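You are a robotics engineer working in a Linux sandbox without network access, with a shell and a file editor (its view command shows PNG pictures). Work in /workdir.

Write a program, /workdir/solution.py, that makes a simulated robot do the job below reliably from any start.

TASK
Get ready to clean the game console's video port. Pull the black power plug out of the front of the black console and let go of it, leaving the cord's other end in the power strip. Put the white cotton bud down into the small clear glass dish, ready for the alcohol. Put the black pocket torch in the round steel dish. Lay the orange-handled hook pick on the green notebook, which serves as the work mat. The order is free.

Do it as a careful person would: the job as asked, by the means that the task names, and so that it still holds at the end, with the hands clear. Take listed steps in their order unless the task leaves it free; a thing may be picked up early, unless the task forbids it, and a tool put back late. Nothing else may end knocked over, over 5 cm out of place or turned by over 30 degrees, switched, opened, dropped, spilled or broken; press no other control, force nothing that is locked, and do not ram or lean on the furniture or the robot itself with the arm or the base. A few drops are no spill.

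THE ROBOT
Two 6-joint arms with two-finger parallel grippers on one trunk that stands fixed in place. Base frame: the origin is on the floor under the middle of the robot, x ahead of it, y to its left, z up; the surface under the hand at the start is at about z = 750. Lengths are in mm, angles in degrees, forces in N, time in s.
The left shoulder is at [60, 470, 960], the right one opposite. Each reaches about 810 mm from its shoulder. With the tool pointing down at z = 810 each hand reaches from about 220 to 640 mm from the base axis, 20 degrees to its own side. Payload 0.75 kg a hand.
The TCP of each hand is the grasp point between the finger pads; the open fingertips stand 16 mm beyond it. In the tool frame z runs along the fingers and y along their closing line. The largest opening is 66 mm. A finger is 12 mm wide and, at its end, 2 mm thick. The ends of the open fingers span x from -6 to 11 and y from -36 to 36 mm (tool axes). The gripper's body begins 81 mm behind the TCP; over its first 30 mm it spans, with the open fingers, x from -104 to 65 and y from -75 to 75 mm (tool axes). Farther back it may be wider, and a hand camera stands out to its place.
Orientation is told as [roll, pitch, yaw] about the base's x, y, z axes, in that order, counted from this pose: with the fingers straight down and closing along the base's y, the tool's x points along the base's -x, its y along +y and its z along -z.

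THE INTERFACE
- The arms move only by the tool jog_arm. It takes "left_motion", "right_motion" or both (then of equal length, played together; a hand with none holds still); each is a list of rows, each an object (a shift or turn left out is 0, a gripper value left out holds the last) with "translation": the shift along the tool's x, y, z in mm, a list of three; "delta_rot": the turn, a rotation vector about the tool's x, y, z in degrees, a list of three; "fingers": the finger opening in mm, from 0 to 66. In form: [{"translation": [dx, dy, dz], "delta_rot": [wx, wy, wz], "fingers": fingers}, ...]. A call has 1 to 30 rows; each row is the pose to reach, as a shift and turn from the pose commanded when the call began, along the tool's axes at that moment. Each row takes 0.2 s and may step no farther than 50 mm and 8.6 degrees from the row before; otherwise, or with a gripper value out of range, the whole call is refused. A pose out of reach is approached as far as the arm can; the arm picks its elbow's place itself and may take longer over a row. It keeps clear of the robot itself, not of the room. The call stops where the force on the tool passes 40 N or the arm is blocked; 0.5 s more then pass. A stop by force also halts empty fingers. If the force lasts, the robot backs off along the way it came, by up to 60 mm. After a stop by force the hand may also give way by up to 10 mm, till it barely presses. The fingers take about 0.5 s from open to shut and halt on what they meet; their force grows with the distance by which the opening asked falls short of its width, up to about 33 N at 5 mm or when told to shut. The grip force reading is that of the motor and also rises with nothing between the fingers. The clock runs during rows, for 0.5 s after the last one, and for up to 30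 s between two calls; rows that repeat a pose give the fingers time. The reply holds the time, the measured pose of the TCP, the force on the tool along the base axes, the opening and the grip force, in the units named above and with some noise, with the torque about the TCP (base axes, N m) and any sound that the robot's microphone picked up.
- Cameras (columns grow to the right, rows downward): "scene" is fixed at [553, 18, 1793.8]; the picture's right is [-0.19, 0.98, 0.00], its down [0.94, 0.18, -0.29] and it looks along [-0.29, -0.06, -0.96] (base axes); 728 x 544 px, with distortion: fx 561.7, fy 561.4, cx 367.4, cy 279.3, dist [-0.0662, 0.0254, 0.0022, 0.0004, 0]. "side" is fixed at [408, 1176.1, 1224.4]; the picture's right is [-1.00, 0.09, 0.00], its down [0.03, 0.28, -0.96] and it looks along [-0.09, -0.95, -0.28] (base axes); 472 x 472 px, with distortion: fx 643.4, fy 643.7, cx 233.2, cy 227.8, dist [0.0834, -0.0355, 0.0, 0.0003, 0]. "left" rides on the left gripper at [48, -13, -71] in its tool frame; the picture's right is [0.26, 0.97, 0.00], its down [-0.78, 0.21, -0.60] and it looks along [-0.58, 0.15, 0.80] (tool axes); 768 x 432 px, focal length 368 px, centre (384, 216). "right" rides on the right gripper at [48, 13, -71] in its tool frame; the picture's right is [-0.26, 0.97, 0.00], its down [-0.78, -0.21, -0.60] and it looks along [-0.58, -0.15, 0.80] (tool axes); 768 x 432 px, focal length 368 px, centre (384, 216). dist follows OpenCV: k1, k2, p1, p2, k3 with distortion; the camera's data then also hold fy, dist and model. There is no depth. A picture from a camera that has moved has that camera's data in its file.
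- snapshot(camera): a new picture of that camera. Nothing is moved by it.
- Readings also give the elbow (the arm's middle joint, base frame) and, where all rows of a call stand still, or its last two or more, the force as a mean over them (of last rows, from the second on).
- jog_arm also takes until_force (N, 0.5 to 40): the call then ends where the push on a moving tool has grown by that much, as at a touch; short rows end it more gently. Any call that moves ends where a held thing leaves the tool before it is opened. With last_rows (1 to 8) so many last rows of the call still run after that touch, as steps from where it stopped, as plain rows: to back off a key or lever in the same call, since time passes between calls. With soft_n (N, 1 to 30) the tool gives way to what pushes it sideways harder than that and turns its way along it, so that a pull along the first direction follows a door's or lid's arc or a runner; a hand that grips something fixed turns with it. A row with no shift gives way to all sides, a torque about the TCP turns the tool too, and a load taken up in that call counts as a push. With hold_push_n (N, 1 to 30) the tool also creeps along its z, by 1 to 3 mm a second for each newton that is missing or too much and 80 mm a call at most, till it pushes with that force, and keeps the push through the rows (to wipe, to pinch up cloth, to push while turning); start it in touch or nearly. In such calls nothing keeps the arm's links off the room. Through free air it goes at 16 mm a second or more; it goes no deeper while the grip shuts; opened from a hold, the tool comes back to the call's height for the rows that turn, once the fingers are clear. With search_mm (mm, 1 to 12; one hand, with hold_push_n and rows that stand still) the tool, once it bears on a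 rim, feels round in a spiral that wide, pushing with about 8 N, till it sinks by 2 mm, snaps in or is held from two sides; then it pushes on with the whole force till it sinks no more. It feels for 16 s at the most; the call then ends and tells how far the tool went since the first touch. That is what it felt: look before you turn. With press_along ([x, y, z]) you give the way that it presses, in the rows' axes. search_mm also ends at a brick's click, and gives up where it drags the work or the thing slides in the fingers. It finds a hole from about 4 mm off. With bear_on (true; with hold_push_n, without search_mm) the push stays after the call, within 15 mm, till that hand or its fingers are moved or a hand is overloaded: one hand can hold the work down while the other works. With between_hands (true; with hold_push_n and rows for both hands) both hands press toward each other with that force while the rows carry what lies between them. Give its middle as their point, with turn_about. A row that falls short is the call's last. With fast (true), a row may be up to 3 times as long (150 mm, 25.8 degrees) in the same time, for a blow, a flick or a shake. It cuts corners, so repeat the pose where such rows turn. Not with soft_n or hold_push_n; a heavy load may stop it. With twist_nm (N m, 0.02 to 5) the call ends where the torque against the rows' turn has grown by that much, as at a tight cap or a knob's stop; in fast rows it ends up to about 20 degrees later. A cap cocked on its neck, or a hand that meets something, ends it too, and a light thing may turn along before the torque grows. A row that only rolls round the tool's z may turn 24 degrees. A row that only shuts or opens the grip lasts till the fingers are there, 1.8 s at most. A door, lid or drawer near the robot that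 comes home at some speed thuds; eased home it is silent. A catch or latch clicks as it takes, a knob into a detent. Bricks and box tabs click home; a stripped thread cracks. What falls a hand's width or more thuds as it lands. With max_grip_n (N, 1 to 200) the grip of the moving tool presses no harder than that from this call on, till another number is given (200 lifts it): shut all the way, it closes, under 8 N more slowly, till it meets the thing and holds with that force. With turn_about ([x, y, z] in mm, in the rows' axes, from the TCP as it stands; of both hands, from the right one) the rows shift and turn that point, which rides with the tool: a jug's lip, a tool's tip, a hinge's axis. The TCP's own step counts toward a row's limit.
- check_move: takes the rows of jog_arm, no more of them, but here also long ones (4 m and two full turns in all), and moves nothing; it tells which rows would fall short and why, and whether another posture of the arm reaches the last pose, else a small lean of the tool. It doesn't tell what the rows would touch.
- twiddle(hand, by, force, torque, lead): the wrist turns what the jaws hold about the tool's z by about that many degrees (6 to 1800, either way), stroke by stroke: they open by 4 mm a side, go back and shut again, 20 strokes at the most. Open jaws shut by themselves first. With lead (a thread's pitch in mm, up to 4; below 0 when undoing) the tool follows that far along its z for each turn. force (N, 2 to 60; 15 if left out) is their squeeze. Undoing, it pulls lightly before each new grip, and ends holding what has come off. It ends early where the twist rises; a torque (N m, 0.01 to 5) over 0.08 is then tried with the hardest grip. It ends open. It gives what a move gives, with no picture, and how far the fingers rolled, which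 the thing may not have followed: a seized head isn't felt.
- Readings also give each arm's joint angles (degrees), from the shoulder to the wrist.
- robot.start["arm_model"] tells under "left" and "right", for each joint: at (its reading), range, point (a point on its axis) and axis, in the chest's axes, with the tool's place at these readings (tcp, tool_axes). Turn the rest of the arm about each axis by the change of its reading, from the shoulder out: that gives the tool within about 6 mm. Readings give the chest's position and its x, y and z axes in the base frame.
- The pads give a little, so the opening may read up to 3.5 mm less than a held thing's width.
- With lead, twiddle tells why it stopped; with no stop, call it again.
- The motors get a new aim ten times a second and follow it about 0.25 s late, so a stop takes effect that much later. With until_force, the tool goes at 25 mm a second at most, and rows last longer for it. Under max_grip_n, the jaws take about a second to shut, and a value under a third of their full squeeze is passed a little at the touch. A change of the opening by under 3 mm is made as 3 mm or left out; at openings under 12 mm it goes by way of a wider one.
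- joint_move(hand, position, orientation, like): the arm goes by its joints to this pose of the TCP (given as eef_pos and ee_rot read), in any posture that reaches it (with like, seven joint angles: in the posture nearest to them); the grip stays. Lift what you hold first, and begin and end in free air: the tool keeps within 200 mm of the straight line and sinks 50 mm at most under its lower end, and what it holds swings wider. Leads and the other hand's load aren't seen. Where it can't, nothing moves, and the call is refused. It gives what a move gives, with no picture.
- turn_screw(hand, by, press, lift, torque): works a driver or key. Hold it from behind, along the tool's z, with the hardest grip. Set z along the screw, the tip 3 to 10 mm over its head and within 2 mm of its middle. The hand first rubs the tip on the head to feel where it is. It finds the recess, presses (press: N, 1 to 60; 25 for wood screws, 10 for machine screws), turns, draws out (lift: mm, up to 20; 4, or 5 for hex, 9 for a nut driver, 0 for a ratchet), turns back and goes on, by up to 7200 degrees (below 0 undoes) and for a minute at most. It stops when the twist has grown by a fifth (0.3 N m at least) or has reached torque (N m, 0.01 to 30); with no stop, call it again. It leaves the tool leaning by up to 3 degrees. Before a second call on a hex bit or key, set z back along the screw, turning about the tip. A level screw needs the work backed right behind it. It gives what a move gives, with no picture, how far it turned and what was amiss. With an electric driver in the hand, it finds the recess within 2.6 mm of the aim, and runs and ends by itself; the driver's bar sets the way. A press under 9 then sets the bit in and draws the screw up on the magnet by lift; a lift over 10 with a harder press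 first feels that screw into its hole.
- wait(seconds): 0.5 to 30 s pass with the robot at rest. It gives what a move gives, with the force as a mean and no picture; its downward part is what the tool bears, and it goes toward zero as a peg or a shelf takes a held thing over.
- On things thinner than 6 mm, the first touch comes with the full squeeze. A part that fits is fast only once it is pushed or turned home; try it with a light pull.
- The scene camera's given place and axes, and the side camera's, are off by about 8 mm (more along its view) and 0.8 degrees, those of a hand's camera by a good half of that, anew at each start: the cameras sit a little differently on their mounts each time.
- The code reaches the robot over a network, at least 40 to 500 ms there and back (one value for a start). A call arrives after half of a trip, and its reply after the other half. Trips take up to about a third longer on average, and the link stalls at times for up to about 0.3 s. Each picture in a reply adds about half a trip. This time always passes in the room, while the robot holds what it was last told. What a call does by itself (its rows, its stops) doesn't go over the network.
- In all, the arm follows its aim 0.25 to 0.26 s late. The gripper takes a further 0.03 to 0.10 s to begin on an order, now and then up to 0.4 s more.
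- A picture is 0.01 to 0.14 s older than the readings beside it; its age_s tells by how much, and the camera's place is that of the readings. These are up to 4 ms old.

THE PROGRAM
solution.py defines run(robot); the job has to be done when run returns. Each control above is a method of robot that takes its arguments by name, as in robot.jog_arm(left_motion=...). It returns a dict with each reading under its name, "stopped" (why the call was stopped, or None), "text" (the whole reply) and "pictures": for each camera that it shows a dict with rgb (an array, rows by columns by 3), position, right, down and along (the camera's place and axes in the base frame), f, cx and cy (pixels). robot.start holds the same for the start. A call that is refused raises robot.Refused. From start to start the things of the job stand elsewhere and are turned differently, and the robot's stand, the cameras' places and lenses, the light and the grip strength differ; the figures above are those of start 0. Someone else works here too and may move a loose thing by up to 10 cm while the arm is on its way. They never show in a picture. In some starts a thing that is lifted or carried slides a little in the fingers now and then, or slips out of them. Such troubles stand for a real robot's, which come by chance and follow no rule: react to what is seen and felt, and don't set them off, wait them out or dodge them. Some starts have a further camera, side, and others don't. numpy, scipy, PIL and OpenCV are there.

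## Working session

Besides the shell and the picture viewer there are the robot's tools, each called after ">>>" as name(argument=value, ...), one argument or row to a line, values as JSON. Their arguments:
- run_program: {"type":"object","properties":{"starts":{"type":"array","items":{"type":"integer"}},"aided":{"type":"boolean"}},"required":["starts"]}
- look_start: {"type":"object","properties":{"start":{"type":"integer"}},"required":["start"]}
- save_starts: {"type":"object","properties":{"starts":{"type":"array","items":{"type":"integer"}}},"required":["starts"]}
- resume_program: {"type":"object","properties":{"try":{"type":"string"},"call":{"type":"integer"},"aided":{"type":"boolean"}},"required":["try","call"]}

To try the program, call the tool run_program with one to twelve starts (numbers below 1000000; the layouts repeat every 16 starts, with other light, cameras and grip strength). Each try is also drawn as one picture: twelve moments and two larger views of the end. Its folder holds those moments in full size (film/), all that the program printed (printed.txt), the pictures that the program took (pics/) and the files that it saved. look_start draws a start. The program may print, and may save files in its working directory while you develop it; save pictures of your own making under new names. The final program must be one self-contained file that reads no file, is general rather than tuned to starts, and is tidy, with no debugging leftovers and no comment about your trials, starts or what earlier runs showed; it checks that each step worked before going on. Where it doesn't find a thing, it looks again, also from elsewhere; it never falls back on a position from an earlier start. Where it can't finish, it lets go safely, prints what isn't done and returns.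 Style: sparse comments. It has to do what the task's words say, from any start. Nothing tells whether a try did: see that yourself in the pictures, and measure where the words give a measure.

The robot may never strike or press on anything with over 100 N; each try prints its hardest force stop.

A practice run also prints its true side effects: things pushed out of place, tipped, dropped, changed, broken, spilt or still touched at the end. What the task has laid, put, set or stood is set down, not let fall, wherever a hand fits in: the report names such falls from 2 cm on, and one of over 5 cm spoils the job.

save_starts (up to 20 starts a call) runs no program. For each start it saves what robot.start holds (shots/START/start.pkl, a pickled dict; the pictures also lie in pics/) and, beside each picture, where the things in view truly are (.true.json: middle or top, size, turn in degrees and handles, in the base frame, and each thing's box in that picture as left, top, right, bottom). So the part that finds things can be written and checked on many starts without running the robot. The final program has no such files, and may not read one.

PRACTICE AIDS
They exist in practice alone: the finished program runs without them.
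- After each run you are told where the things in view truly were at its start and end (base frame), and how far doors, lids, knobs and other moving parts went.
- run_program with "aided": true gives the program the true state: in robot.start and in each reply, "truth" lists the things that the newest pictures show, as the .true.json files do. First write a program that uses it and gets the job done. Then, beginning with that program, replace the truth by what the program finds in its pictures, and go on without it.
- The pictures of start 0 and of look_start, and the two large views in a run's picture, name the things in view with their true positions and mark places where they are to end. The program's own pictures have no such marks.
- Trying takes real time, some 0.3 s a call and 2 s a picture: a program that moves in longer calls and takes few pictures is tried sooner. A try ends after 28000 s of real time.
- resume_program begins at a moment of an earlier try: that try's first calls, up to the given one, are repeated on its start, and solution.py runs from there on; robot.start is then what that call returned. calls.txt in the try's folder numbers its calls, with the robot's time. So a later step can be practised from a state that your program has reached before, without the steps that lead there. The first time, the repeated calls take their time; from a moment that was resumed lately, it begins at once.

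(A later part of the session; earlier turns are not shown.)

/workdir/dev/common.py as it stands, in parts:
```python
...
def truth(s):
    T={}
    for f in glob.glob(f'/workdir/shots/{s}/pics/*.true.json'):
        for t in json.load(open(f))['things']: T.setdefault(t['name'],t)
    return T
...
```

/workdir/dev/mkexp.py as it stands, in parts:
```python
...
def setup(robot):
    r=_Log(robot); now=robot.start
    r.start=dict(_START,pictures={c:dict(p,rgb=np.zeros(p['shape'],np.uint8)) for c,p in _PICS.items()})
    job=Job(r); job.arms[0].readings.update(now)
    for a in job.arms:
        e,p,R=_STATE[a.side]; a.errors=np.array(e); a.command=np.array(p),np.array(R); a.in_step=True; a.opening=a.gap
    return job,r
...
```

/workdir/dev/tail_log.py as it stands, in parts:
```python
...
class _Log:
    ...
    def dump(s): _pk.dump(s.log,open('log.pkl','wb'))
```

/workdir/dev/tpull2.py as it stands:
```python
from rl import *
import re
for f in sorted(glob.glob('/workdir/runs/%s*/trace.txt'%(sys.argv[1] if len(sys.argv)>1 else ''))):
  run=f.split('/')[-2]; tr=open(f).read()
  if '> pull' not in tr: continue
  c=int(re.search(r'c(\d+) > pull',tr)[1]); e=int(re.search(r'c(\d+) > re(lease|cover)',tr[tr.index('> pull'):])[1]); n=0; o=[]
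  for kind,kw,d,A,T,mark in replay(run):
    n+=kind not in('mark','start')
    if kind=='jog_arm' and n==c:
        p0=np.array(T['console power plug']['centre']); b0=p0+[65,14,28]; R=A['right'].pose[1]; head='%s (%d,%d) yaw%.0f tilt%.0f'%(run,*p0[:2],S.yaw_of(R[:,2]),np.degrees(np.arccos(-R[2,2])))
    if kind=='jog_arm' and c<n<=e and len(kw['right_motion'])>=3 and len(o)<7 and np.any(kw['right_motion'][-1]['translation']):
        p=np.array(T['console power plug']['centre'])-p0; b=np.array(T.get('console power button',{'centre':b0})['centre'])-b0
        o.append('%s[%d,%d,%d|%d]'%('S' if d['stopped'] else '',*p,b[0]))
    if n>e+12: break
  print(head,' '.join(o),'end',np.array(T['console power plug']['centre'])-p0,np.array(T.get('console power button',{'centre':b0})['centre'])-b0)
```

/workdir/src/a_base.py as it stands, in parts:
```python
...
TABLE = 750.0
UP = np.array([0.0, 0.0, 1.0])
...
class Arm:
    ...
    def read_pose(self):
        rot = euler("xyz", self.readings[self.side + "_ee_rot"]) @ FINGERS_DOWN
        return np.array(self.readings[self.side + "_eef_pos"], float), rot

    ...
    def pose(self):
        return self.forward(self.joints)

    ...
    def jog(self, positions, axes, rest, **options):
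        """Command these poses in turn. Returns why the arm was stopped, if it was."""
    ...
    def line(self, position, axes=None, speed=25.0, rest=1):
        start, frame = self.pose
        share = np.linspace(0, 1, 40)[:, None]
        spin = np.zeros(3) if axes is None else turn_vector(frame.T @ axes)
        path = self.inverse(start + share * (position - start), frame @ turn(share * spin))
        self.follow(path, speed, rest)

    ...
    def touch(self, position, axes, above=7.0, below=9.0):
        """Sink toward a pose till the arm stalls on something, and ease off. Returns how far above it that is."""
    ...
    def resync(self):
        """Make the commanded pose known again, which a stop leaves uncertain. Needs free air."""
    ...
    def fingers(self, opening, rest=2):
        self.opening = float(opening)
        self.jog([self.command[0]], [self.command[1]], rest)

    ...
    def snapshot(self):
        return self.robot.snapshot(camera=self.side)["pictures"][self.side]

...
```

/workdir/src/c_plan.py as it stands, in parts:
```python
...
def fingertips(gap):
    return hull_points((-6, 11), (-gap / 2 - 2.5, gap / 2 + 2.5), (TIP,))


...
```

```bash
cd /workdir/dev; for i in 2 3 4 5; do echo "--- e$i"; cat e$i.py; done; cat ../runs/013_start15/printed.txt; cat tail_log.py tail_run.py; python3 tpull2.py 01
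```

```text
--- e2
def run(robot):
    job,r=setup(robot); a=job.arms[1]; a.opening=0.0
    P=lambda:np.array(r.truth['console power plug']['centre']); B=lambda:np.array(r.truth['console power button']['centre']); p0,b0=P(),B()
    def say(t): print(str(t)[:17],str(t).split(' at ')[-1][:4],'%.1f'%r.time,a.pose[0],'F',a.readings['right_wrist_force'],'gap',a.gap,'plug',P()-p0,'con',B()-b0)
    start,axes=a.pose; ahead=np.array([1.,0,0]); neutral=a.command[0]-a.read_pose()[0]; print(neutral)
    for k in range(5):
        p,R=a.read_pose()
        say(a.jog([p+neutral*[0,0,1]-d*ahead for d in ROWS],[R]*len(ROWS),1,**OPT))
        if (P()-p0-B()+b0)[0]<-16: break
    a.snapshot()
    r.dump()
ROWS,OPT=(45,45),{}
--- e3
def jac(a,q):
    p,R=a.forward(q); P,Rs=a.forward(q+0.01*np.eye(6))
    return np.c_[(P-p)/1000/np.radians(0.01),turn_vector(Rs@R.T)/0.01].T
def run(robot):
    job,r=setup(robot); a=job.arms[1]; a.opening=0.0
    P=lambda:np.array(r.truth['console power plug']['centre']); B=lambda:np.array(r.truth['console power button']['centre']); p0,b0=P(),B()
    c0=a.inverse(*a.command); np.set_printoptions(precision=2,linewidth=200)
    def go(d,tag):
        p,R=a.forward(c0+d); st=a.jog([(p+a.command[0])/2,p],[a.command[1]@turn(turn_vector(a.command[1].T@R)/2),R],6); q=a.inverse(*a.read_pose()); F=np.array(a.readings.get('right_mean force',a.readings['right_wrist_force'])); M=np.array(a.readings['right_ft_torque'])
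        print(tag,bool(st),'e',a.inverse(*a.command)-q,'F',F,'M',M,'tau',jac(a,q).T@np.r_[F,M],'plug',P()-p0)
    go(np.zeros(6),'zero')
    for j,d in((0,3),(0,-2),(3,5),(3,-4),(4,2),(4,-2),(5,5)):
        go(d*np.eye(6)[j],'j%d %d'%(j,d))
    r.dump()
--- e4
def run(robot):
    job,r=setup(robot); a=job.arms[1]; a.opening=0.0
    P=lambda:np.array(r.truth['console power plug']['centre']); B=lambda:np.array(r.truth['console power button']['centre']); p0,b0=P(),B()
    def say(t): print(str(t)[:17],str(t).split(' at ')[-1][:4],'%.1f'%r.time,a.pose[0],'F',a.readings['right_wrist_force'],'gap',a.gap,'plug',P()-p0,'con',B()-b0,r.truth['console power plug']['yaw'])
    start,axes=a.pose; ahead=np.array([1.,0,0])
    for k in range(5):
        p,R=a.command
        st=a.jog([p-d*ahead for d in range(3,31,3)],[R]*10,1,soft_n=2.0); say(st)
        if (P()-p0-B()+b0)[0]<-16 or (B()-b0)[0]<-30: break
    r.dump()
--- e5
def run(robot):
    job,r=setup(robot); a=job.arms[1]; a.opening=0.0
    P=lambda:np.array(r.truth['console power plug']['centre']); B=lambda:np.array(r.truth['console power button']['centre']); p0,b0=P(),B()
    def say(t): print(str(t)[:17],'%.1f'%r.time,a.pose[0],'F',a.readings['right_wrist_force'],'gap',a.gap,'plug',P()-p0,'con',B()-b0,r.truth['console power plug']['yaw'],r.truth.get('game console',{}).get('yaw'))
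    ahead=np.array([1.,0,0]); say('start'); axes=a.read_pose()[1]
    for k in range(5):
        p=a.read_pose()[0]; Q=np.array([a.inverse(p-d*ahead,euler('Z',TURN)@axes)+np.array(BIAS)*s for d,s in ((0,.5),(0,1),(0,1),(8,1),(16,1),(24,1),(24,1))])
        say(a.jog(*a.forward(Q),0))
        if (P()-p0-B()+b0)[0]<-16 or (B()-b0)[0]<-30: break
    r.dump()
BIAS,TURN=[1.8,-1.4,0,0,0,0],0
down 1.2s [ 656.8 -105.9  781.6] F [-12.7, -9.1, 4.0] gap 21.4 plug [ 1.  0. -1.] con [0. 0. 0.] stopped in  40 N 
pull 1.3s [ 649.  -106.8  782.4] F [-21.4, -15.7, 9.4] gap 20.8 plug [-7. -1.  0.] con [-6. -1.  0.] stopped in  40 N 
pull 1.4s [ 640.8 -108.1  782.5] F [-18.6, -13.5, 8.6] gap 20.8 plug [-15.  -2.   0.] con [-10.  -2.   0.] stopped in  40 N 
pull 1.4s [ 607.4 -113.5  766.9] F [17.8, 14.4, -2.8] gap 20.8 plug [-49.  -7. -17.] con [-10.  -2.   0.]  


import pickle as _pk
class _Log:
    def __init__(s,robot):
        s.r=robot; s.start=robot.start; s.Refused=robot.Refused; s.log=[('start',{},s.pack(robot.start))]; s.truth={}; s.time=0; s.n=0; s.note(robot.start)
    def pack(s,d):
        d=dict(d)
        if d.get('pictures'): d['pictures']={c:dict(p,rgb=cv2.imencode('.png',np.ascontiguousarray(p['rgb']))[1]) for c,p in d['pictures'].items()}
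        return d
    def note(s,d):
        s.time=d.get('time_s',s.time)
        for t in d.get('truth') or []: s.truth[t['name']]=t
    def mark(s,tag,**kw): s.log.append(('mark',dict(kw,tag=tag),{}))
    def __getattr__(s,n):
        def f(**kw):
            d=getattr(s.r,n)(**kw); s.n+=1; s.note(d); s.log.append((n,kw,s.pack(d))); return d
        return f
    def dump(s): _pk.dump(s.log,open('log.pkl','wb'))


import time as _t, traceback as _tb
_run=run; _r=[None]; _txt=[]
def _say(*a):
    _txt.append('%6.1f c%d '%(_r[0].time,_r[0].n)+' '.join(str(x) for x in a))
def _fmt(v):
    if isinstance(v,Arm): return v.side
    if isinstance(v,Spot): return 'Spot(%.0f,%.0f|%.0f s%.2f%s)'%(*v.position[:2],v.yaw,v.score,'' if v.whole else ' part')
    if isinstance(v,View): return 'view'
    if isinstance(v,np.ndarray): return str(v.round(1).tolist()) if v.shape==(3,) else ('R(y%.0f t%.0f)'%(yaw_of(-v[:,0]),np.degrees(np.arcsin(-v[2,0]))) if v.shape==(3,3) else '..')
    if isinstance(v,(float,np.floating)): return '%.1f'%v
    if isinstance(v,(list,tuple)): return '..'
    return str(v)
def _trace(cls,n,pre=False):
    if not hasattr(cls,n): return
    f=getattr(cls,n)
    def g(s,*a,**k):
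        head=n+'('+','.join(_fmt(x) for x in ((s,) if cls is Arm else ())+a)+')'
        if pre: _say('>',head)
        try: out=f(s,*a,**k)
        except Trouble as e: _say(head,'TROUBLE',e); raise
        extra=''
        if cls is Arm: extra='pos %s gap %.1f F%.0f'%(_fmt(s.pose[0]),s.gap,s.readings[s.side+'_gripper_force'])
        if n=='calibrate' and cls is Arm: _r[0].mark('caldone',side=s.side,ok=out,errors=s.errors); extra=str(s.errors.round(1))
        if n=='look' and out is not None: _r[0].mark('looked',side=a[0].side,name=a[1],guess=a[2].position,table=750.,width=a[0].width,load=a[0].load and vars(a[0].load).copy())
        if n=='in_place': _r[0].mark('looked',side=a[0].side,name='hover',guess=s.table.spots[a[2]].position,table=750.,width=a[0].width,load=a[0].load and vars(a[0].load).copy())
        if not pre or out is not None: _say(head,'->',_fmt(out),extra)
        return out
    setattr(cls,n,g)
for _n in ('take','deliver','unplug','release','recover','overview','pull','lay_aside'): _trace(Job,_n,True)
for _n in ('look','detect','holds','is_home','in_place','way_clear'): _trace(Job,_n)
for _n in ('touch','fingers','calibrate'): _trace(Arm,_n)
def _ftrace(n):
    f=globals()[n]
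    def g(*a):
        out=f(*a); _say(n,'%.3f'%out); return out
    globals()[n]=g
_ftrace('leaning_bud'); _ftrace('console_is_dark')
_jog=Arm.jog
def _jog2(s,*a,**k):
    out=_jog(s,*a,**k)
    if out: _say('STOPPED',s.side,out,'pos',_fmt(s.pose[0]),'gap',s.gap)
    return out
Arm.jog=_jog2
if DEVSNAP:
    _to=Arm.touch
    def _to2(s,position,axes,*a,**k):
        if 0: _r[0].mark('looked',side=s.side,name='hover',guess=position,table=750.,width=s.width,load=s.load and vars(s.load).copy())
        return _to(s,position,axes,*a,**k)
    Arm.touch=_to2
    _ch=Job.check_hold
    def _ch2(s,arm):
        if arm.pose[0][2]>800: arm.snapshot(); _r[0].mark('inhand',side=arm.side,name=arm.load.name,pose=arm.pose,load=vars(arm.load).copy())
        _ch(s,arm)
    Job.check_hold=_ch2
    _rel=Job.release
    def _rel2(s,arm,*a,**k):
        arm.snapshot(); _r[0].mark('before release',side=arm.side,name=arm.load and arm.load.name,pose=arm.pose,load=arm.load and vars(arm.load).copy())
        _rel(s,arm,*a,**k)
    Job.release=_rel2
def run(robot):
    r=_r[0]=_Log(robot)
    try: _run(r)
    except Exception: _txt.append(_tb.format_exc()); print('EXC',_txt[-1][-300:])
    finally: r.dump(); open('trace.txt','w').write('\n'.join(_txt)+'\n')
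011_start24 (657,-197) yaw-0 tilt35 S[-6,-1,0|0] [-30,-1,2|0] [-37,0,-8|0] [-36,1,-13|0] end [-14.   4. -19.] [ 0. -1.  0.]
011_start25 (607,-98) yaw-0 tilt45 S[-6,0,0|0] [-29,0,7|0] [-37,2,-5|0] [-33,3,-7|0] end [-14.   6. -19.] [0. 0. 0.]
011_start26 (657,-148) yaw0 tilt40 [-39,-2,-12|0] [-33,2,-8|0] end [-14.   7. -19.] [0. 0. 0.]
011_start27 (607,-248) yaw1 tilt25 [-35,-2,-1|0] [-36,1,-9|0] [-37,1,-15|0] end [-17.   5. -19.] [0. 0. 0.]
011_start28 (607,-197) yaw-0 tilt35 [-40,-3,-18|0] [-37,-1,-14|0] end [-14.  -2. -19.] [ 0. -1.  0.]
011_start30 (607,-98) yaw0 tilt35 S[-6,0,0|0] [-31,-3,-4|0] [-39,-2,-17|0] end [-21.  -1. -19.] [0. 0. 0.]
012_start15 (657,-98) yaw4 tilt50 S[-5,-1,0|-4] S[-13,0,0|-11] S[-21,-1,1|-17] S[-28,-2,1|-20] [-27,-2,4|-20] end [-27.  -3.  -1.] [-20.  -3.   0.]
012_start27 (607,-248) yaw1 tilt25 [-36,0,0|0] [-37,-1,-7|0] [-37,-1,-15|0] end [-17.   4. -19.] [0. 0. 0.]
012_start28 (607,-197) yaw0 tilt35 [-37,-2,-15|0] [-37,0,-13|0] end [-18.   2. -19.] [ 0. -1.  0.]
012_start29 (657,-148) yaw-0 tilt40 S[-8,0,0|-6] S[-16,0,1|-12] S[-23,0,1|-15] [-29,-2,6|-15] [-39,1,-10|-15] [-33,0,-9|-15] end [-29.   4. -19.] [-15.  -2.   0.]
012_start31 (658,-98) yaw4 tilt50 S[-8,-1,0|-1] [-32,0,5|-1] [-40,0,-15|-1] end [-15.  -2. -19.] [-1.  0.  0.]
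012_start47 (657,-98) yaw4 tilt50 S[-7,-1,0|-5] S[-19,4,1|-6] [-33,2,3|-6] [-37,1,-14|-6] end [-21.   3. -19.] [-6. -1.  0.]
```

```bash
cd /workdir/dev; grep -n "> pull" ../runs/*/trace.txt | cut -c1-90; python3 tpull2.py 00
cat > e6.py <<'EOF'
def run(robot):
    job,r=setup(robot); a=job.arms[1]; a.opening=0.0
    P=lambda:np.array(r.truth['console power plug']['centre']); B=lambda:np.array(r.truth['console power button']['centre']); p0,b0=P(),B()
    def say(t): print(str(t)[:17],'%.1f'%r.time,a.pose[0],'F',a.readings['right_wrist_force'],'gap',a.gap,'plug',P()-p0,'con',B()-b0)
    p0r,R=a.read_pose(); ahead=np.array([1.,0,0]); say('start')
    for k in range(7):
        p=a.read_pose()[0]; p=np.r_[p[0],p0r[1:]]
        say(a.jog([p-d*ahead-z*UP for d,z in ROWS],[R]*len(ROWS),1))
        if (P()-p0-B()+b0)[0]<-16 or (B()-b0)[0]<-40: break
    r.dump()
ROWS=(10,18),(22,18),(34,18)
EOF
python3 mkexp.py 012_start15 124 e6.py
```

```text
../runs/008_start17/trace.txt:51: 204.6 c115 > pull(right,[1.0, -0.0, 0.0])
../runs/008_start18/trace.txt:45: 221.5 c117 > pull(right,[1.0, -0.0, 0.0])
../runs/008_start19/trace.txt:70: 285.5 c150 > pull(right,[1.0, -0.0, 0.0])
../runs/008_start21/trace.txt:173: 529.6 c265 > pull(right,[1.0, -0.0, 0.0])
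../runs/009_start18/trace.txt:45: 220.2 c120 > pull(right,[1.0, -0.0, 0.0])
../runs/009_start19/trace.txt:47: 239.8 c121 > pull(right,[1.0, -0.0, 0.0])
../runs/009_start20/trace.txt:47: 208.3 c117 > pull(right,[1.0, 0.0, 0.0])
../runs/009_start21/trace.txt:47: 219.2 c117 > pull(right,[1.0, -0.0, 0.0])
../runs/009_start22/trace.txt:47: 202.9 c115 > pull(right,[1.0, -0.0, 0.0])
../runs/009_start23/trace.txt:47: 221.7 c114 > pull(right,[1.0, 0.0, 0.0])
../runs/011_start24/trace.txt:46: 229.2 c114 > pull(right,[1.0, -0.0, 0.0])
../runs/011_start25/trace.txt:56: 217.5 c118 > pull(right,[1.0, 0.0, 0.0])
../runs/011_start26/trace.txt:46: 228.7 c111 > pull(right,[1.0, 0.0, 0.0])
../runs/011_start27/trace.txt:60: 252.6 c128 > pull(right,[1.0, 0.0, 0.0])
../runs/011_start28/trace.txt:64: 251.5 c135 > pull(right,[1.0, -0.0, 0.0])
../runs/011_start30/trace.txt:47: 218.7 c116 > pull(right,[1.0, 0.0, 0.0])
../runs/012_start15/trace.txt:57: 230.2 c124 > pull(right,[1.0, 0.0, 0.0])
../runs/012_start27/trace.txt:46: 198.2 c107 > pull(right,[1.0, 0.0, 0.0])
../runs/012_start28/trace.txt:56: 230.0 c121 > pull(right,[1.0, -0.0, 0.0])
../runs/012_start29/trace.txt:46: 210.6 c112 > pull(right,[1.0, 0.0, 0.0])
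../runs/012_start31/trace.txt:46: 215.5 c114 > pull(right,[1.0, 0.0, 0.0])
../runs/012_start47/trace.txt:46: 213.8 c114 > pull(right,[1.0, 0.0, 0.0])
008_start17 (607,-98) yaw-0 tilt35 S[-2,0,0|0] S[-8,0,0|0] [-31,-3,-8|0] [-35,-1,-6|0] [-28,9,2|0] end [-14.  13. -19.] [0. 0. 0.]
008_start18 (657,-147) yaw-0 tilt50 S[-5,-1,0|-2] S[-10,-1,0|-6] [-29,-2,2|-6] [-35,0,-4|-6] [-29,5,6|-6] end [-21.   8. -19.] [-6. -2.  0.]
008_start19 (657,-147) yaw-0 tilt35 S[-1,-1,0|0] S[-5,-1,0|-4] S[-11,-1,0|-8] S[-22,3,0|-9] end [-22.   3.  -4.] [-9. -3.  0.]
008_start21 (657,-148) yaw-0 tilt35 S[-2,0,0|0] S[-5,0,0|-2] S[-10,0,1|-3] [-29,-1,-1|-3] [-34,1,-5|-3] [-33,1,-4|-3] end [-18.   2. -19.] [-3.  0.  0.]
009_start18 (657,-149) yaw-1 tilt45 S[-7,0,0|-5] S[-14,0,1|-11] S[-23,0,1|-15] [-29,0,4|-15] [-39,2,-9|-15] [-34,1,-9|-15] end [-29.   3. -19.] [-15.  -1.   0.]
009_start19 (657,-147) yaw-0 tilt35 S[-13,6,-2|0] [-33,0,5|0] [-37,0,-9|0] [-34,2,-10|0] end [-14.   0. -19.] [ 0. -1.  0.]
009_start20 (607,-98) yaw1 tilt40 [-35,-1,-5|-16] [-36,0,-12|-16] end [-30.   3. -19.] [-15.  -3.   0.]
009_start21 (657,-148) yaw-1 tilt35 S[-6,0,0|0] [-33,2,6|0] [-34,1,-5|0] [-33,1,-10|0] end [-14.   2. -19.] [0. 0. 0.]
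009_start22 (607,-198) yaw-0 tilt35 [-34,0,1|0] [-37,3,-5|0] [-38,0,-14|0] end [-15.   2. -19.] [0. 0. 0.]
009_start23 (657,-249) yaw1 tilt35 [-35,0,0|0] [-37,0,-6|0] [-36,1,-13|0] end [-14.   1. -19.] [0. 1. 0.]
```

>>> resume_program(
  try="012_start15",
  call=124,
  aided=true,
)

```text
start 15: the program ran to its end; ended at 233 s after 2 calls; force stops 1, the hardest at 40 N; side effects: console plug is still touched; picture: runs/019_start15/film.png
truly, at the start (base frame, mm): console power plug middle [657.0, -98.0, 779.0], turned -90.0 degrees; cotton bud middle [473.0, 40.0, 752.0], turned 170.0 degrees; small glass dish middle [375.0, -77.0, 767.0], turned -118.0 degrees; pocket torch middle [481.0, -220.0, 760.0], turned -91.0 degrees; steel parts dish middle [329.0, -323.0, 771.0], turned -56.0 degrees; hook pick middle [309.0, -74.0, 758.0], turned 91.0 degrees; notebook middle [333.0, 165.0, 756.0], turned 2.0 degrees; torch button middle [480.0, -235.0, 770.0], slid to -0.0 (shut 0.0, open 2.0); console video plug middle [565.0, 97.0, 755.0], turned -140.0 degrees; wooden toothpick middle [515.0, -252.0, 753.0], turned 13.0 degrees; bottle cap middle [685.0, -322.0, 937.0], turned -102.0 degrees; alcohol bottle middle [685.0, -322.0, 846.0], turned -102.0 degrees; console power button middle [722.0, -84.0, 807.0], slid to -0.0 (shut 0.0, open 2.0)
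truly, at the end (base frame, mm): console power plug middle [626.0, -102.0, 762.0], turned -87.0 degrees; cotton bud middle [473.0, 40.0, 752.0], turned 170.0 degrees; small glass dish middle [375.0, -77.0, 767.0], turned -118.0 degrees; pocket torch middle [330.0, -321.0, 774.0], turned -100.0 degrees; steel parts dish middle [329.0, -323.0, 771.0], turned -56.0 degrees; hook pick middle [309.0, -74.0, 758.0], turned 91.0 degrees; notebook middle [333.0, 165.0, 756.0], turned 2.0 degrees; console power cord middle [684.0, -160.0, 763.0]; console power button middle [722.0, -84.0, 807.0], slid to -0.0 (shut 0.0, open 2.0); wooden toothpick middle [515.0, -252.0, 751.0], turned 13.0 degrees; game console middle [780.0, 0.0, 778.0], turned -90.0 degrees; power strip switch middle [772.0, -225.0, 783.0], turned to 12.0 degrees (shut -12.0, open 12.0); console video plug middle [565.0, 97.0, 755.0], turned -140.0 degrees; alcohol bottle middle [685.0, -322.0, 846.0], turned -102.0 degrees; disc lid middle [796.0, 53.0, 809.0], turned to -0.0 degrees (shut 0.0, open 100.0); console mains plug middle [825.0, -218.0, 785.0], turned -90.0 degrees
truly, parts that move: torch button slides from 0 (shut) to 2 (open) mm: -0 at the start, -0 to -0 on the way, -0 at the end; console power button slides from 0 (shut) to 2 (open) mm: -0 at the start, -0 to -0 on the way, -0 at the end; power strip switch turns from -12 (shut) to 12 (open) degrees: 12 at the start, 12 to 12 on the way, 12 at the end; disc lid turns from 0 (shut) to 100 (open) degrees: -0 at the start, -0 to -0 on the way, -0 at the end
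start 230.2 [657.1 -97.6 783.8] F [-12.7, -8.9, 6.3] gap 21.4 plug [0. 0. 0.] con [0. 0. 0.]
stopped in row 3  231.3 [648.7 -99.  780.6] F [-27.2, -20.7, 5.8] gap 20.8 plug [-7. -1. -3.] con [0. 0. 0.]
None 232.7 [ 625.1 -101.6  766.6] F [20.2, 15.2, 0.1] gap 20.8 plug [-31.  -4. -17.] con [0. 0. 0.]
```

```bash
cd /workdir/dev; python3 mkexp.py 012_start29 112 e6.py
```

```text
(no output)
```

>>> resume_program(
  try="012_start29",
  call=112,
  aided=true,
)

```text
start 29: the program ran to its end; ended at 214 s after 2 calls; force stops 1, the hardest at 40 N; side effects: console plug is still touched; picture: runs/020_start29/film.png
truly, at the start (base frame, mm): console power plug middle [657.0, -148.0, 779.0], turned -90.0 degrees; cotton bud middle [407.0, -134.0, 752.0], turned 86.0 degrees; small glass dish middle [514.0, -124.0, 767.0], turned -159.0 degrees; pocket torch middle [481.0, -270.0, 760.0], turned -91.0 degrees; steel parts dish middle [368.0, -329.0, 771.0], turned 87.0 degrees; hook pick middle [362.0, 5.0, 758.0], turned -24.0 degrees; notebook middle [354.0, 210.0, 756.0], turned -83.0 degrees; console video plug middle [565.0, 47.0, 755.0], turned -140.0 degrees; bottle cap middle [685.0, -372.0, 937.0], turned -102.0 degrees; torch button middle [480.0, -285.0, 770.0], slid to -0.0 (shut 0.0, open 2.0); wooden toothpick middle [515.0, -303.0, 753.0], turned 13.0 degrees; alcohol bottle middle [685.0, -372.0, 846.0], turned -102.0 degrees; video lead middle [662.0, 201.0, 754.0]
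truly, at the end (base frame, mm): console power plug middle [615.0, -151.0, 762.0], turned -91.0 degrees; cotton bud middle [407.0, -134.0, 752.0], turned 86.0 degrees; small glass dish middle [514.0, -124.0, 767.0], turned -159.0 degrees; pocket torch middle [365.0, -331.0, 774.0], turned -89.0 degrees; steel parts dish middle [367.0, -329.0, 771.0], turned 87.0 degrees; hook pick middle [362.0, 5.0, 758.0], turned -24.0 degrees; notebook middle [354.0, 210.0, 756.0], turned -83.0 degrees; console power cord middle [680.0, -207.0, 764.0]; console power button middle [722.0, -134.0, 807.0], slid to -0.0 (shut 0.0, open 2.0); wooden toothpick middle [516.0, -303.0, 751.0], turned 13.0 degrees; game console middle [780.0, -50.0, 778.0], turned -90.0 degrees; console video plug middle [565.0, 47.0, 755.0], turned -140.0 degrees; power strip switch middle [772.0, -275.0, 783.0], turned to 12.0 degrees (shut -12.0, open 12.0); alcohol bottle middle [685.0, -372.0, 846.0], turned -102.0 degrees; disc lid middle [796.0, 3.0, 809.0], turned to -0.0 degrees (shut 0.0, open 100.0); console mains plug middle [825.0, -268.0, 785.0], turned -90.0 degrees
truly, parts that move: torch button slides from 0 (shut) to 2 (open) mm: -0 at the start, -0 to -0 on the way, -0 at the end; console power button slides from 0 (shut) to 2 (open) mm: -0 at the start, -0 to -0 on the way, -0 at the end; number one button slides from 0 (shut) to 2 (open) mm: -0 at the start, -0 to -0 on the way, -0 at the end; number two button slides from 0 (shut) to 2 (open) mm: -0 at the start, -0 to -0 on the way, -0 at the end; number three button slides from 0 (shut) to 2 (open) mm: -0 at the start, -0 to -0 on the way, -0 at the end; left thumb stick turns from 0 (shut) to 20 (open) degrees: 0 at the start,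 0 to 0 on the way, 0 at the end; number four button slides from 0 (shut) to 2 (open) mm: -0 at the start, -0 to -0 on the way, -0 at the end; left stick dome turns from 0 (shut) to 20 (open) degrees: -0 at the start, -0 to -0 on the way, -0 at the end
start 210.6 [ 653.6 -146.5  784.9] F [-7.9, -4.5, 4.3] gap 20.8 plug [0. 0. 0.] con [0. 0. 0.]
stopped in row 4  212.2 [ 641.2 -144.   780.3] F [-10.8, -7.5, 3.1] gap 20.8 plug [-12.   3.  -4.] con [0. 0. 0.]
None 213.6 [ 611.7 -149.8  767.9] F [20.6, 12.6, -0.3] gap 20.8 plug [-42.  -3. -17.] con [0. 0. 0.]
```

```bash
cd /workdir/dev; python3 mkexp.py 009_start20 117 e6.py
```

```text
(no output)
```

>>> resume_program(
  try="009_start20",
  call=117,
  aided=true,
)

```text
start 20: the program ran to its end; ended at 210 s after 1 calls; force stops 0; side effects: console plug is still touched; picture: runs/021_start20/film.png
truly, at the start (base frame, mm): console power plug middle [607.0, -98.0, 779.0], turned -90.0 degrees; cotton bud middle [379.0, -11.0, 752.0], turned -137.0 degrees; small glass dish middle [385.0, -96.0, 767.0], turned -76.0 degrees; pocket torch middle [431.0, -220.0, 760.0], turned -91.0 degrees; steel parts dish middle [261.0, -214.0, 771.0], turned -97.0 degrees; hook pick middle [224.0, -1.0, 758.0], turned -101.0 degrees; notebook middle [303.0, 284.0, 756.0], turned 89.0 degrees; torch button middle [430.0, -235.0, 770.0], slid to -0.0 (shut 0.0, open 2.0); wooden toothpick middle [465.0, -253.0, 753.0], turned 13.0 degrees; console video plug middle [515.0, 97.0, 755.0], turned -140.0 degrees; bottle cap middle [635.0, -322.0, 937.0], turned -102.0 degrees; alcohol bottle middle [635.0, -322.0, 846.0], turned -102.0 degrees; console power cord middle [642.0, -154.0, 763.0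]; console power button middle [672.0, -84.0, 807.0], slid to -0.0 (shut 0.0, open 2.0); video lead middle [612.0, 251.0, 754.0]; power strip switch middle [722.0, -225.0, 783.0], turned to 12.0 degrees (shut -12.0, open 12.0)
truly, at the end (base frame, mm): console power plug middle [581.0, -99.0, 764.0], turned -90.0 degrees; cotton bud middle [379.0, -11.0, 752.0], turned -137.0 degrees; small glass dish middle [385.0, -96.0, 767.0], turned -76.0 degrees; pocket torch middle [260.0, -214.0, 774.0], turned -52.0 degrees; steel parts dish middle [261.0, -214.0, 771.0], turned -97.0 degrees; hook pick middle [224.0, -1.0, 758.0], turned -101.0 degrees; notebook middle [303.0, 284.0, 756.0], turned 89.0 degrees; console power cord middle [635.0, -157.0, 763.0]; console power button middle [672.0, -84.0, 807.0], slid to -0.0 (shut 0.0, open 2.0); game console middle [730.0, 0.0, 778.0], turned -90.0 degrees; power strip switch middle [722.0, -225.0, 783.0], turned to 12.0 degrees (shut -12.0, open 12.0); console video plug middle [515.0, 97.0, 755.0], turned -140.0 degrees; disc lid middle [746.0, 53.0, 809.0], turned to -0.0 degrees (shut 0.0, open 100.0); console mains plug middle [775.0, -218.0, 785.0], turned -90.0 degrees; alcohol bottle middle [635.0, -322.0, 846.0], turned -102.0 degrees; bottle cap middle [635.0, -322.0, 937.0], turned -102.0 degrees
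truly, parts that move: torch button slides from 0 (shut) to 2 (open) mm: -0 at the start, -0 to -0 on the way, -0 at the end; console power button slides from 0 (shut) to 2 (open) mm: -0 at the start, -0 to -0 on the way, -0 at the end; power strip switch turns from -12 (shut) to 12 (open) degrees: 12 at the start, 12 to 12 on the way, 12 at the end; number one button slides from 0 (shut) to 2 (open) mm: -0 at the start, -0 to -0 on the way, -0 at the end; left thumb stick turns from 0 (shut) to 20 (open) degrees: 0 at the start, 0 to 0 on the way, 0 at the end; right thumb stick turns from 0 (shut) to 20 (open) degrees: 0 at the start, 0 to 0 on the way, 0 at the end; link button slides from 0 (shut) to 2 (open) mm: -0 at the start, -0 to -0 on the way, -0 at the end; left stick dome turns from 0 (shut) to 20 (open) degrees: 0 at the start, 0 to 0 on the way, 0 at the end
start 208.3 [597.  -93.8 788.5] F [-4.7, -0.8, 5.8] gap 20.9 plug [0. 0. 0.] con [0. 0. 0.]
None 209.7 [570.  -96.  773.3] F [18.0, 13.5, 4.1] gap 20.9 plug [-26.  -1. -15.] con [0. 0. 0.]
```

```bash
cd /workdir/runs/012_start28; ls . film pics | head -60; cd /workdir/dev; cat mont.py; grep -n -A14 "> pull" ../runs/012_start28/trace.txt | cut -c1-150
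```

```text
.:
calls.txt
film
film.png
log.pkl
pics
printed.txt
solution.py
trace.txt

film:
00_0s.png
01_22s.png
02_44s.png
03_70s.png
04_100s.png
05_131s.png
06_158s.png
07_195s.png
08_247s.png
09_308s.png
10_365s.png
11_448s.png

pics:
000_left.json
000_left.png
000_right.json
000_right.png
000_scene.json
000_scene.png
000_side.json
000_side.png
007_scene.json
007_scene.png
009_left.json
009_left.png
012_left.json
012_left.png
014_left.json
014_left.png
017_left.json
017_left.png
019_left.json
019_left.png
022_left.json
022_left.png
024_left.json
024_left.png
027_left.json
027_left.png
031_right.json
031_right.png
034_right.json
034_right.png
036_right.json
036_right.png
039_right.json
039_right.png
041_right.json
import sys
from rl import *
want=[int(c) for c in sys.argv[2].split(',')]; sc=float(sys.argv[3]) if len(sys.argv)>3 else 0.66
n=0; ims={}
for kind,kw,d in runlog(sys.argv[1]):
    n+=kind not in('mark','start')
    if kind=='snapshot' and n in want:
        im=cv2.resize(unpack(d['pictures'][kw['camera']])['rgb'],None,fx=sc,fy=sc,interpolation=cv2.INTER_AREA); cv2.putText(im,str(n),(5,18),0,0.6,(255,0,0),2); ims[n]=im
ims=[ims[n] for n in want if n in ims]
save('m',grid(ims,min(len(ims),int(sys.argv[4]) if len(sys.argv)>4 else 3)))
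56: 230.0 c121 > pull(right,[1.0, -0.0, 0.0])
57- 235.5 c126 touch(right,[575.4, -196.2, 769.4],R(y-0 t35)) -> 5.4 pos [575.2, -195.6, 774.3] gap 20.8 F33
58- 235.5 c126 > release(right,42)
59- 237.6 c127 fingers(right,25.8) -> None pos [574.2, -195.1, 774.0] gap 25.7 F0
60- 239.5 c128 fingers(right,33.9) -> None pos [573.9, -194.8, 773.7] gap 34.0 F0
61- 241.5 c129 fingers(right,42.0) -> None pos [573.6, -194.3, 773.6] gap 41.9 F0
62- 243.3 c130 unplug() -> False 
63- 243.3 c130 > unplug()
64- 247.0 c132 look(right,console,Spot(660,-182|-0 s0.98)) -> view 
65- 247.0 c132 console_is_dark 1.000
66- 247.0 c132 unplug() -> True 
67- 247.0 c132 is_home(pick) -> False 
68- 247.0 c132 > take(pick)
69- 263.1 c137 look(left,pick,Spot(242,-137|47 s0.95),R(y-135 t20),..) -> view 
70- 263.1 c137 detect(view,pick,[241.9, -136.7, 758.5]) -> Spot(235,-137|47 s0.95) 
```

```bash
cd /workdir/dev; grep -n "look(right,console" ../runs/012_start28/trace.txt | cut -c1-100; python3 mont.py 012_start28 $(grep "look(right,console" ../runs/012_start28/trace.txt | sed -E 's/.* c([0-9]+) .*/\1/' | tail -3 | tr '\n' ',' | sed 's/,$//') 1.0 2
```

```text
5:  82.5 c42 look(right,console,Spot(590,-200|0 s0.00),None,..) -> view 
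7:  86.1 c44 look(right,console,Spot(659,-183|-0 s0.98),None,..) -> view 
53: 217.3 c115 look(right,console,Spot(659,-183|-0 s0.95),None,..) -> view 
64: 247.0 c132 look(right,console,Spot(660,-182|-0 s0.98)) -> view 
119: 413.1 c226 look(right,console,Spot(660,-182|-0 s0.98)) -> view 
```

View /workdir/view/m.png

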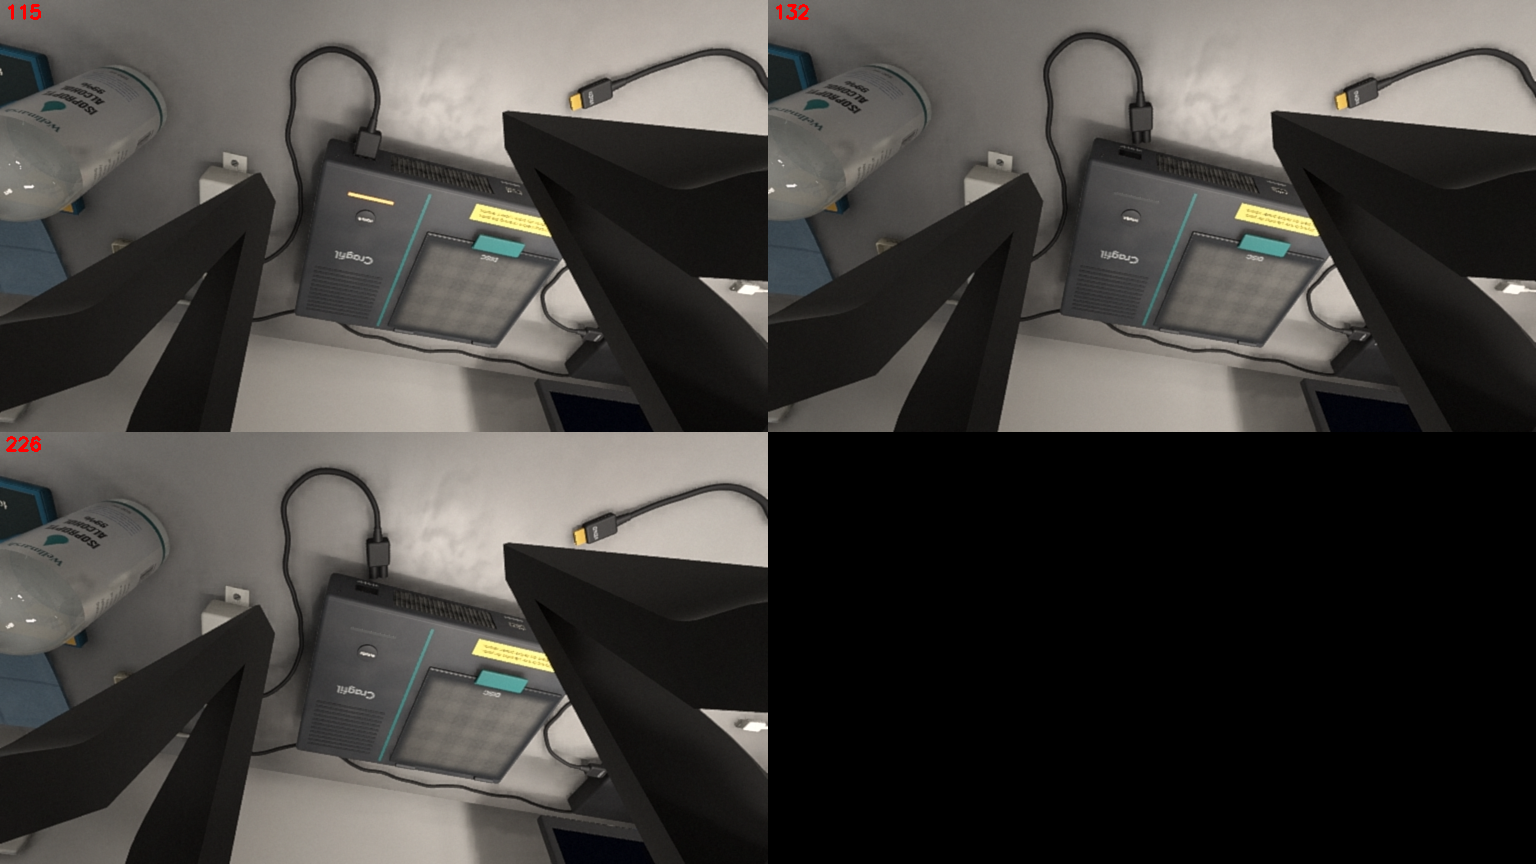

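```bash
cd /workdir/dev; cat > e7.py <<'EOF'
def run(robot):
    job,r=setup(robot); a=job.arms[1]; a.opening=0.0
    P=lambda:np.array(r.truth['console power plug']['centre']); B=lambda:np.array(r.truth['console power button']['centre']); p0,b0=P(),B()
    def say(t): print(str(t)[:17],'%.1f'%r.time,a.pose[0],'F',a.readings['right_wrist_force'],'gap',a.gap,'plug',P()-p0,'con',B()-b0)
    s,axes=a.pose
    p0r,R=a.read_pose(); ahead=np.array([1.,0,0]); say('start')
    for k in range(7):
        p=a.read_pose()[0]; p=np.r_[p[0],p0r[1:]]
        say(a.jog([p-d*ahead-z*UP for d,z in ROWS],[R]*len(ROWS),1))
        if (P()-p0-B()+b0)[0]<-16 or (B()-b0)[0]<-40: break
    a.line(a.pose[0]+8*UP,speed=8); a.resync(); say('up')
    a.line(np.r_[s[:2]+GOAL,a.pose[0][2]],speed=10); say('aside')
    lowest=(fingertips(a.gap)@axes[2]).min()
    say(a.touch(np.r_[s[:2]+GOAL,TABLE-lowest],axes,above=5))
    for g in (24,27,34,42):
        a.fingers(g,rest=2); say(g)
    a.line(a.pose[0]+60*UP,speed=12); a.snapshot(); say('clear')
    r.wait(seconds=10); a.snapshot(); say('later')
    r.dump()
ROWS=(10,18),(22,18),(34,18)
GOAL=np.array([-55,-25])
EOF
python3 mkexp.py 012_start28 121 e7.py
```

```text
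(no output)
```

>>> resume_program(
  try="012_start28",
  call=121,
  aided=true,
)

```text
start 28: the program ran to its end; ended at 258 s after 15 calls; force stops 0; side effects: none; picture: runs/022_start28/film.png
truly, at the start (base frame, mm): console power plug middle [607.0, -198.0, 779.0], turned -90.0 degrees; cotton bud middle [399.0, -42.0, 752.0], turned -148.0 degrees; small glass dish middle [422.0, -188.0, 767.0], turned 46.0 degrees; pocket torch middle [431.0, -320.0, 760.0], turned -91.0 degrees; steel parts dish middle [324.0, -443.0, 771.0], turned -3.0 degrees; hook pick middle [254.0, -110.0, 758.0], turned 47.0 degrees; notebook middle [303.0, 201.0, 756.0], turned 9.0 degrees; torch button middle [430.0, -335.0, 770.0], slid to -0.0 (shut 0.0, open 2.0); wooden toothpick middle [465.0, -352.0, 753.0], turned 13.0 degrees; console video plug middle [515.0, -3.0, 755.0], turned -140.0 degrees; bottle cap middle [635.0, -422.0, 937.0], turned -102.0 degrees; alcohol bottle middle [635.0, -422.0, 846.0], turned -102.0 degrees; console power cord middle [642.0, -254.0, 763.0]; console power button middle [672.0, -184.0, 807.0], slid to -0.0 (shut 0.0, open 2.0); video lead middle [612.0, 152.0, 754.0]; power strip switch middle [722.0, -325.0, 783.0], turned to 12.0 degrees (shut -12.0, open 12.0)
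truly, at the end (base frame, mm): console power plug middle [578.0, -224.0, 760.0], turned -69.0 degrees; cotton bud middle [399.0, -42.0, 752.0], turned -148.0 degrees; small glass dish middle [422.0, -188.0, 767.0], turned 46.0 degrees; pocket torch middle [325.0, -437.0, 774.0], turned -101.0 degrees; steel parts dish middle [324.0, -443.0, 771.0], turned -3.0 degrees; hook pick middle [254.0, -110.0, 758.0], turned 47.0 degrees; notebook middle [303.0, 201.0, 756.0], turned 9.0 degrees; console power cord middle [639.0, -277.0, 761.0]; console power button middle [672.0, -184.0, 807.0], slid to -0.0 (shut 0.0, open 2.0); wooden toothpick middle [467.0, -352.0, 751.0], turned 13.0 degrees; power strip switch middle [722.0, -325.0, 783.0], turned to 12.0 degrees (shut -12.0, open 12.0); alcohol bottle middle [635.0, -422.0, 846.0], turned -102.0 degrees; game console middle [730.0, -100.0, 778.0], turned -90.0 degrees; console video plug middle [515.0, -3.0, 755.0], turned -140.0 degrees; bottle cap middle [635.0, -422.0, 937.0], turned -102.0 degrees; console mains plug middle [775.0, -318.0, 785.0], turned -90.0 degrees
truly, parts that move: torch button slides from 0 (shut) to 2 (open) mm: -0 at the start, -0 to -0 on the way, -0 at the end; console power button slides from 0 (shut) to 2 (open) mm: -0 at the start, -0 to -0 on the way, -0 at the end; power strip switch turns from -12 (shut) to 12 (open) degrees: 12 at the start, 12 to 12 on the way, 12 at the end; left thumb stick turns from 0 (shut) to 20 (open) degrees: 0 at the start, 0 to 0 on the way, 0 at the end; number one button slides from 0 (shut) to 2 (open) mm: -0 at the start, -0 to -0 on the way, -0 at the end; number two button slides from 0 (shut) to 2 (open) mm: -0 at the start, -0 to -0 on the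 way, -0 at the end; number three button slides from 0 (shut) to 2 (open) mm: -0 at the start, -0 to -0 on the way, -0 at the end; number four button slides from 0 (shut) to 2 (open) mm: -0 at the start, -0 to -0 on the way, -0 at the end
start 230.0 [ 613.3 -197.2  786.7] F [-7.8, -3.8, 5.9] gap 20.8 plug [0. 0. 0.] con [0. 0. 0.]
None 231.4 [ 583.9 -198.8  768.8] F [18.9, 9.6, 3.1] gap 20.8 plug [-29.  -2. -18.] con [0. 0. 0.]
up 233.0 [ 579.4 -199.3  768.6] F [13.1, 8.1, -1.9] gap 20.8 plug [-33.  -2. -18.] con [0. 0. 0.]
aside 234.8 [ 557.9 -222.8  768.6] F [14.0, 10.1, -0.2] gap 20.8 plug [-54. -26. -18.] con [0. 0. 0.]
3.040251641827694 238.9 [ 557.5 -224.2  772.2] F [7.1, 4.2, -2.8] gap 20.8 plug [-55. -27. -15.] con [0. 0. 0.]
24 240.9 [ 557.2 -224.2  772.2] F [4.0, 2.9, -0.8] gap 23.8 plug [-37. -25. -19.] con [0. 0. 0.]
27 242.6 [ 556.9 -224.4  772. ] F [0.1, 0.2, 0.9] gap 27.1 plug [-36. -24. -19.] con [0. 0. 0.]
34 243.9 [ 557.1 -225.2  771.9] F [2.6, 1.5, 0.0] gap 34.0 plug [-29. -27. -19.] con [0. 0. 0.]
42 245.3 [ 557.2 -224.8  771.9] F [1.1, 0.6, -0.4] gap 41.9 plug [-29. -27. -19.] con [0. 0. 0.]
clear 247.5 [ 554.9 -225.1  829.3] F [-0.6, -1.4, -9.1] gap 41.9 plug [-29. -27. -19.] con [0. 0. 0.]
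later 258.3 [ 554.9 -225.1  829.3] F [-0.6, -1.4, -9.1] gap 41.9 plug [-29. -27. -19.] con [0. 0. 0.]
```

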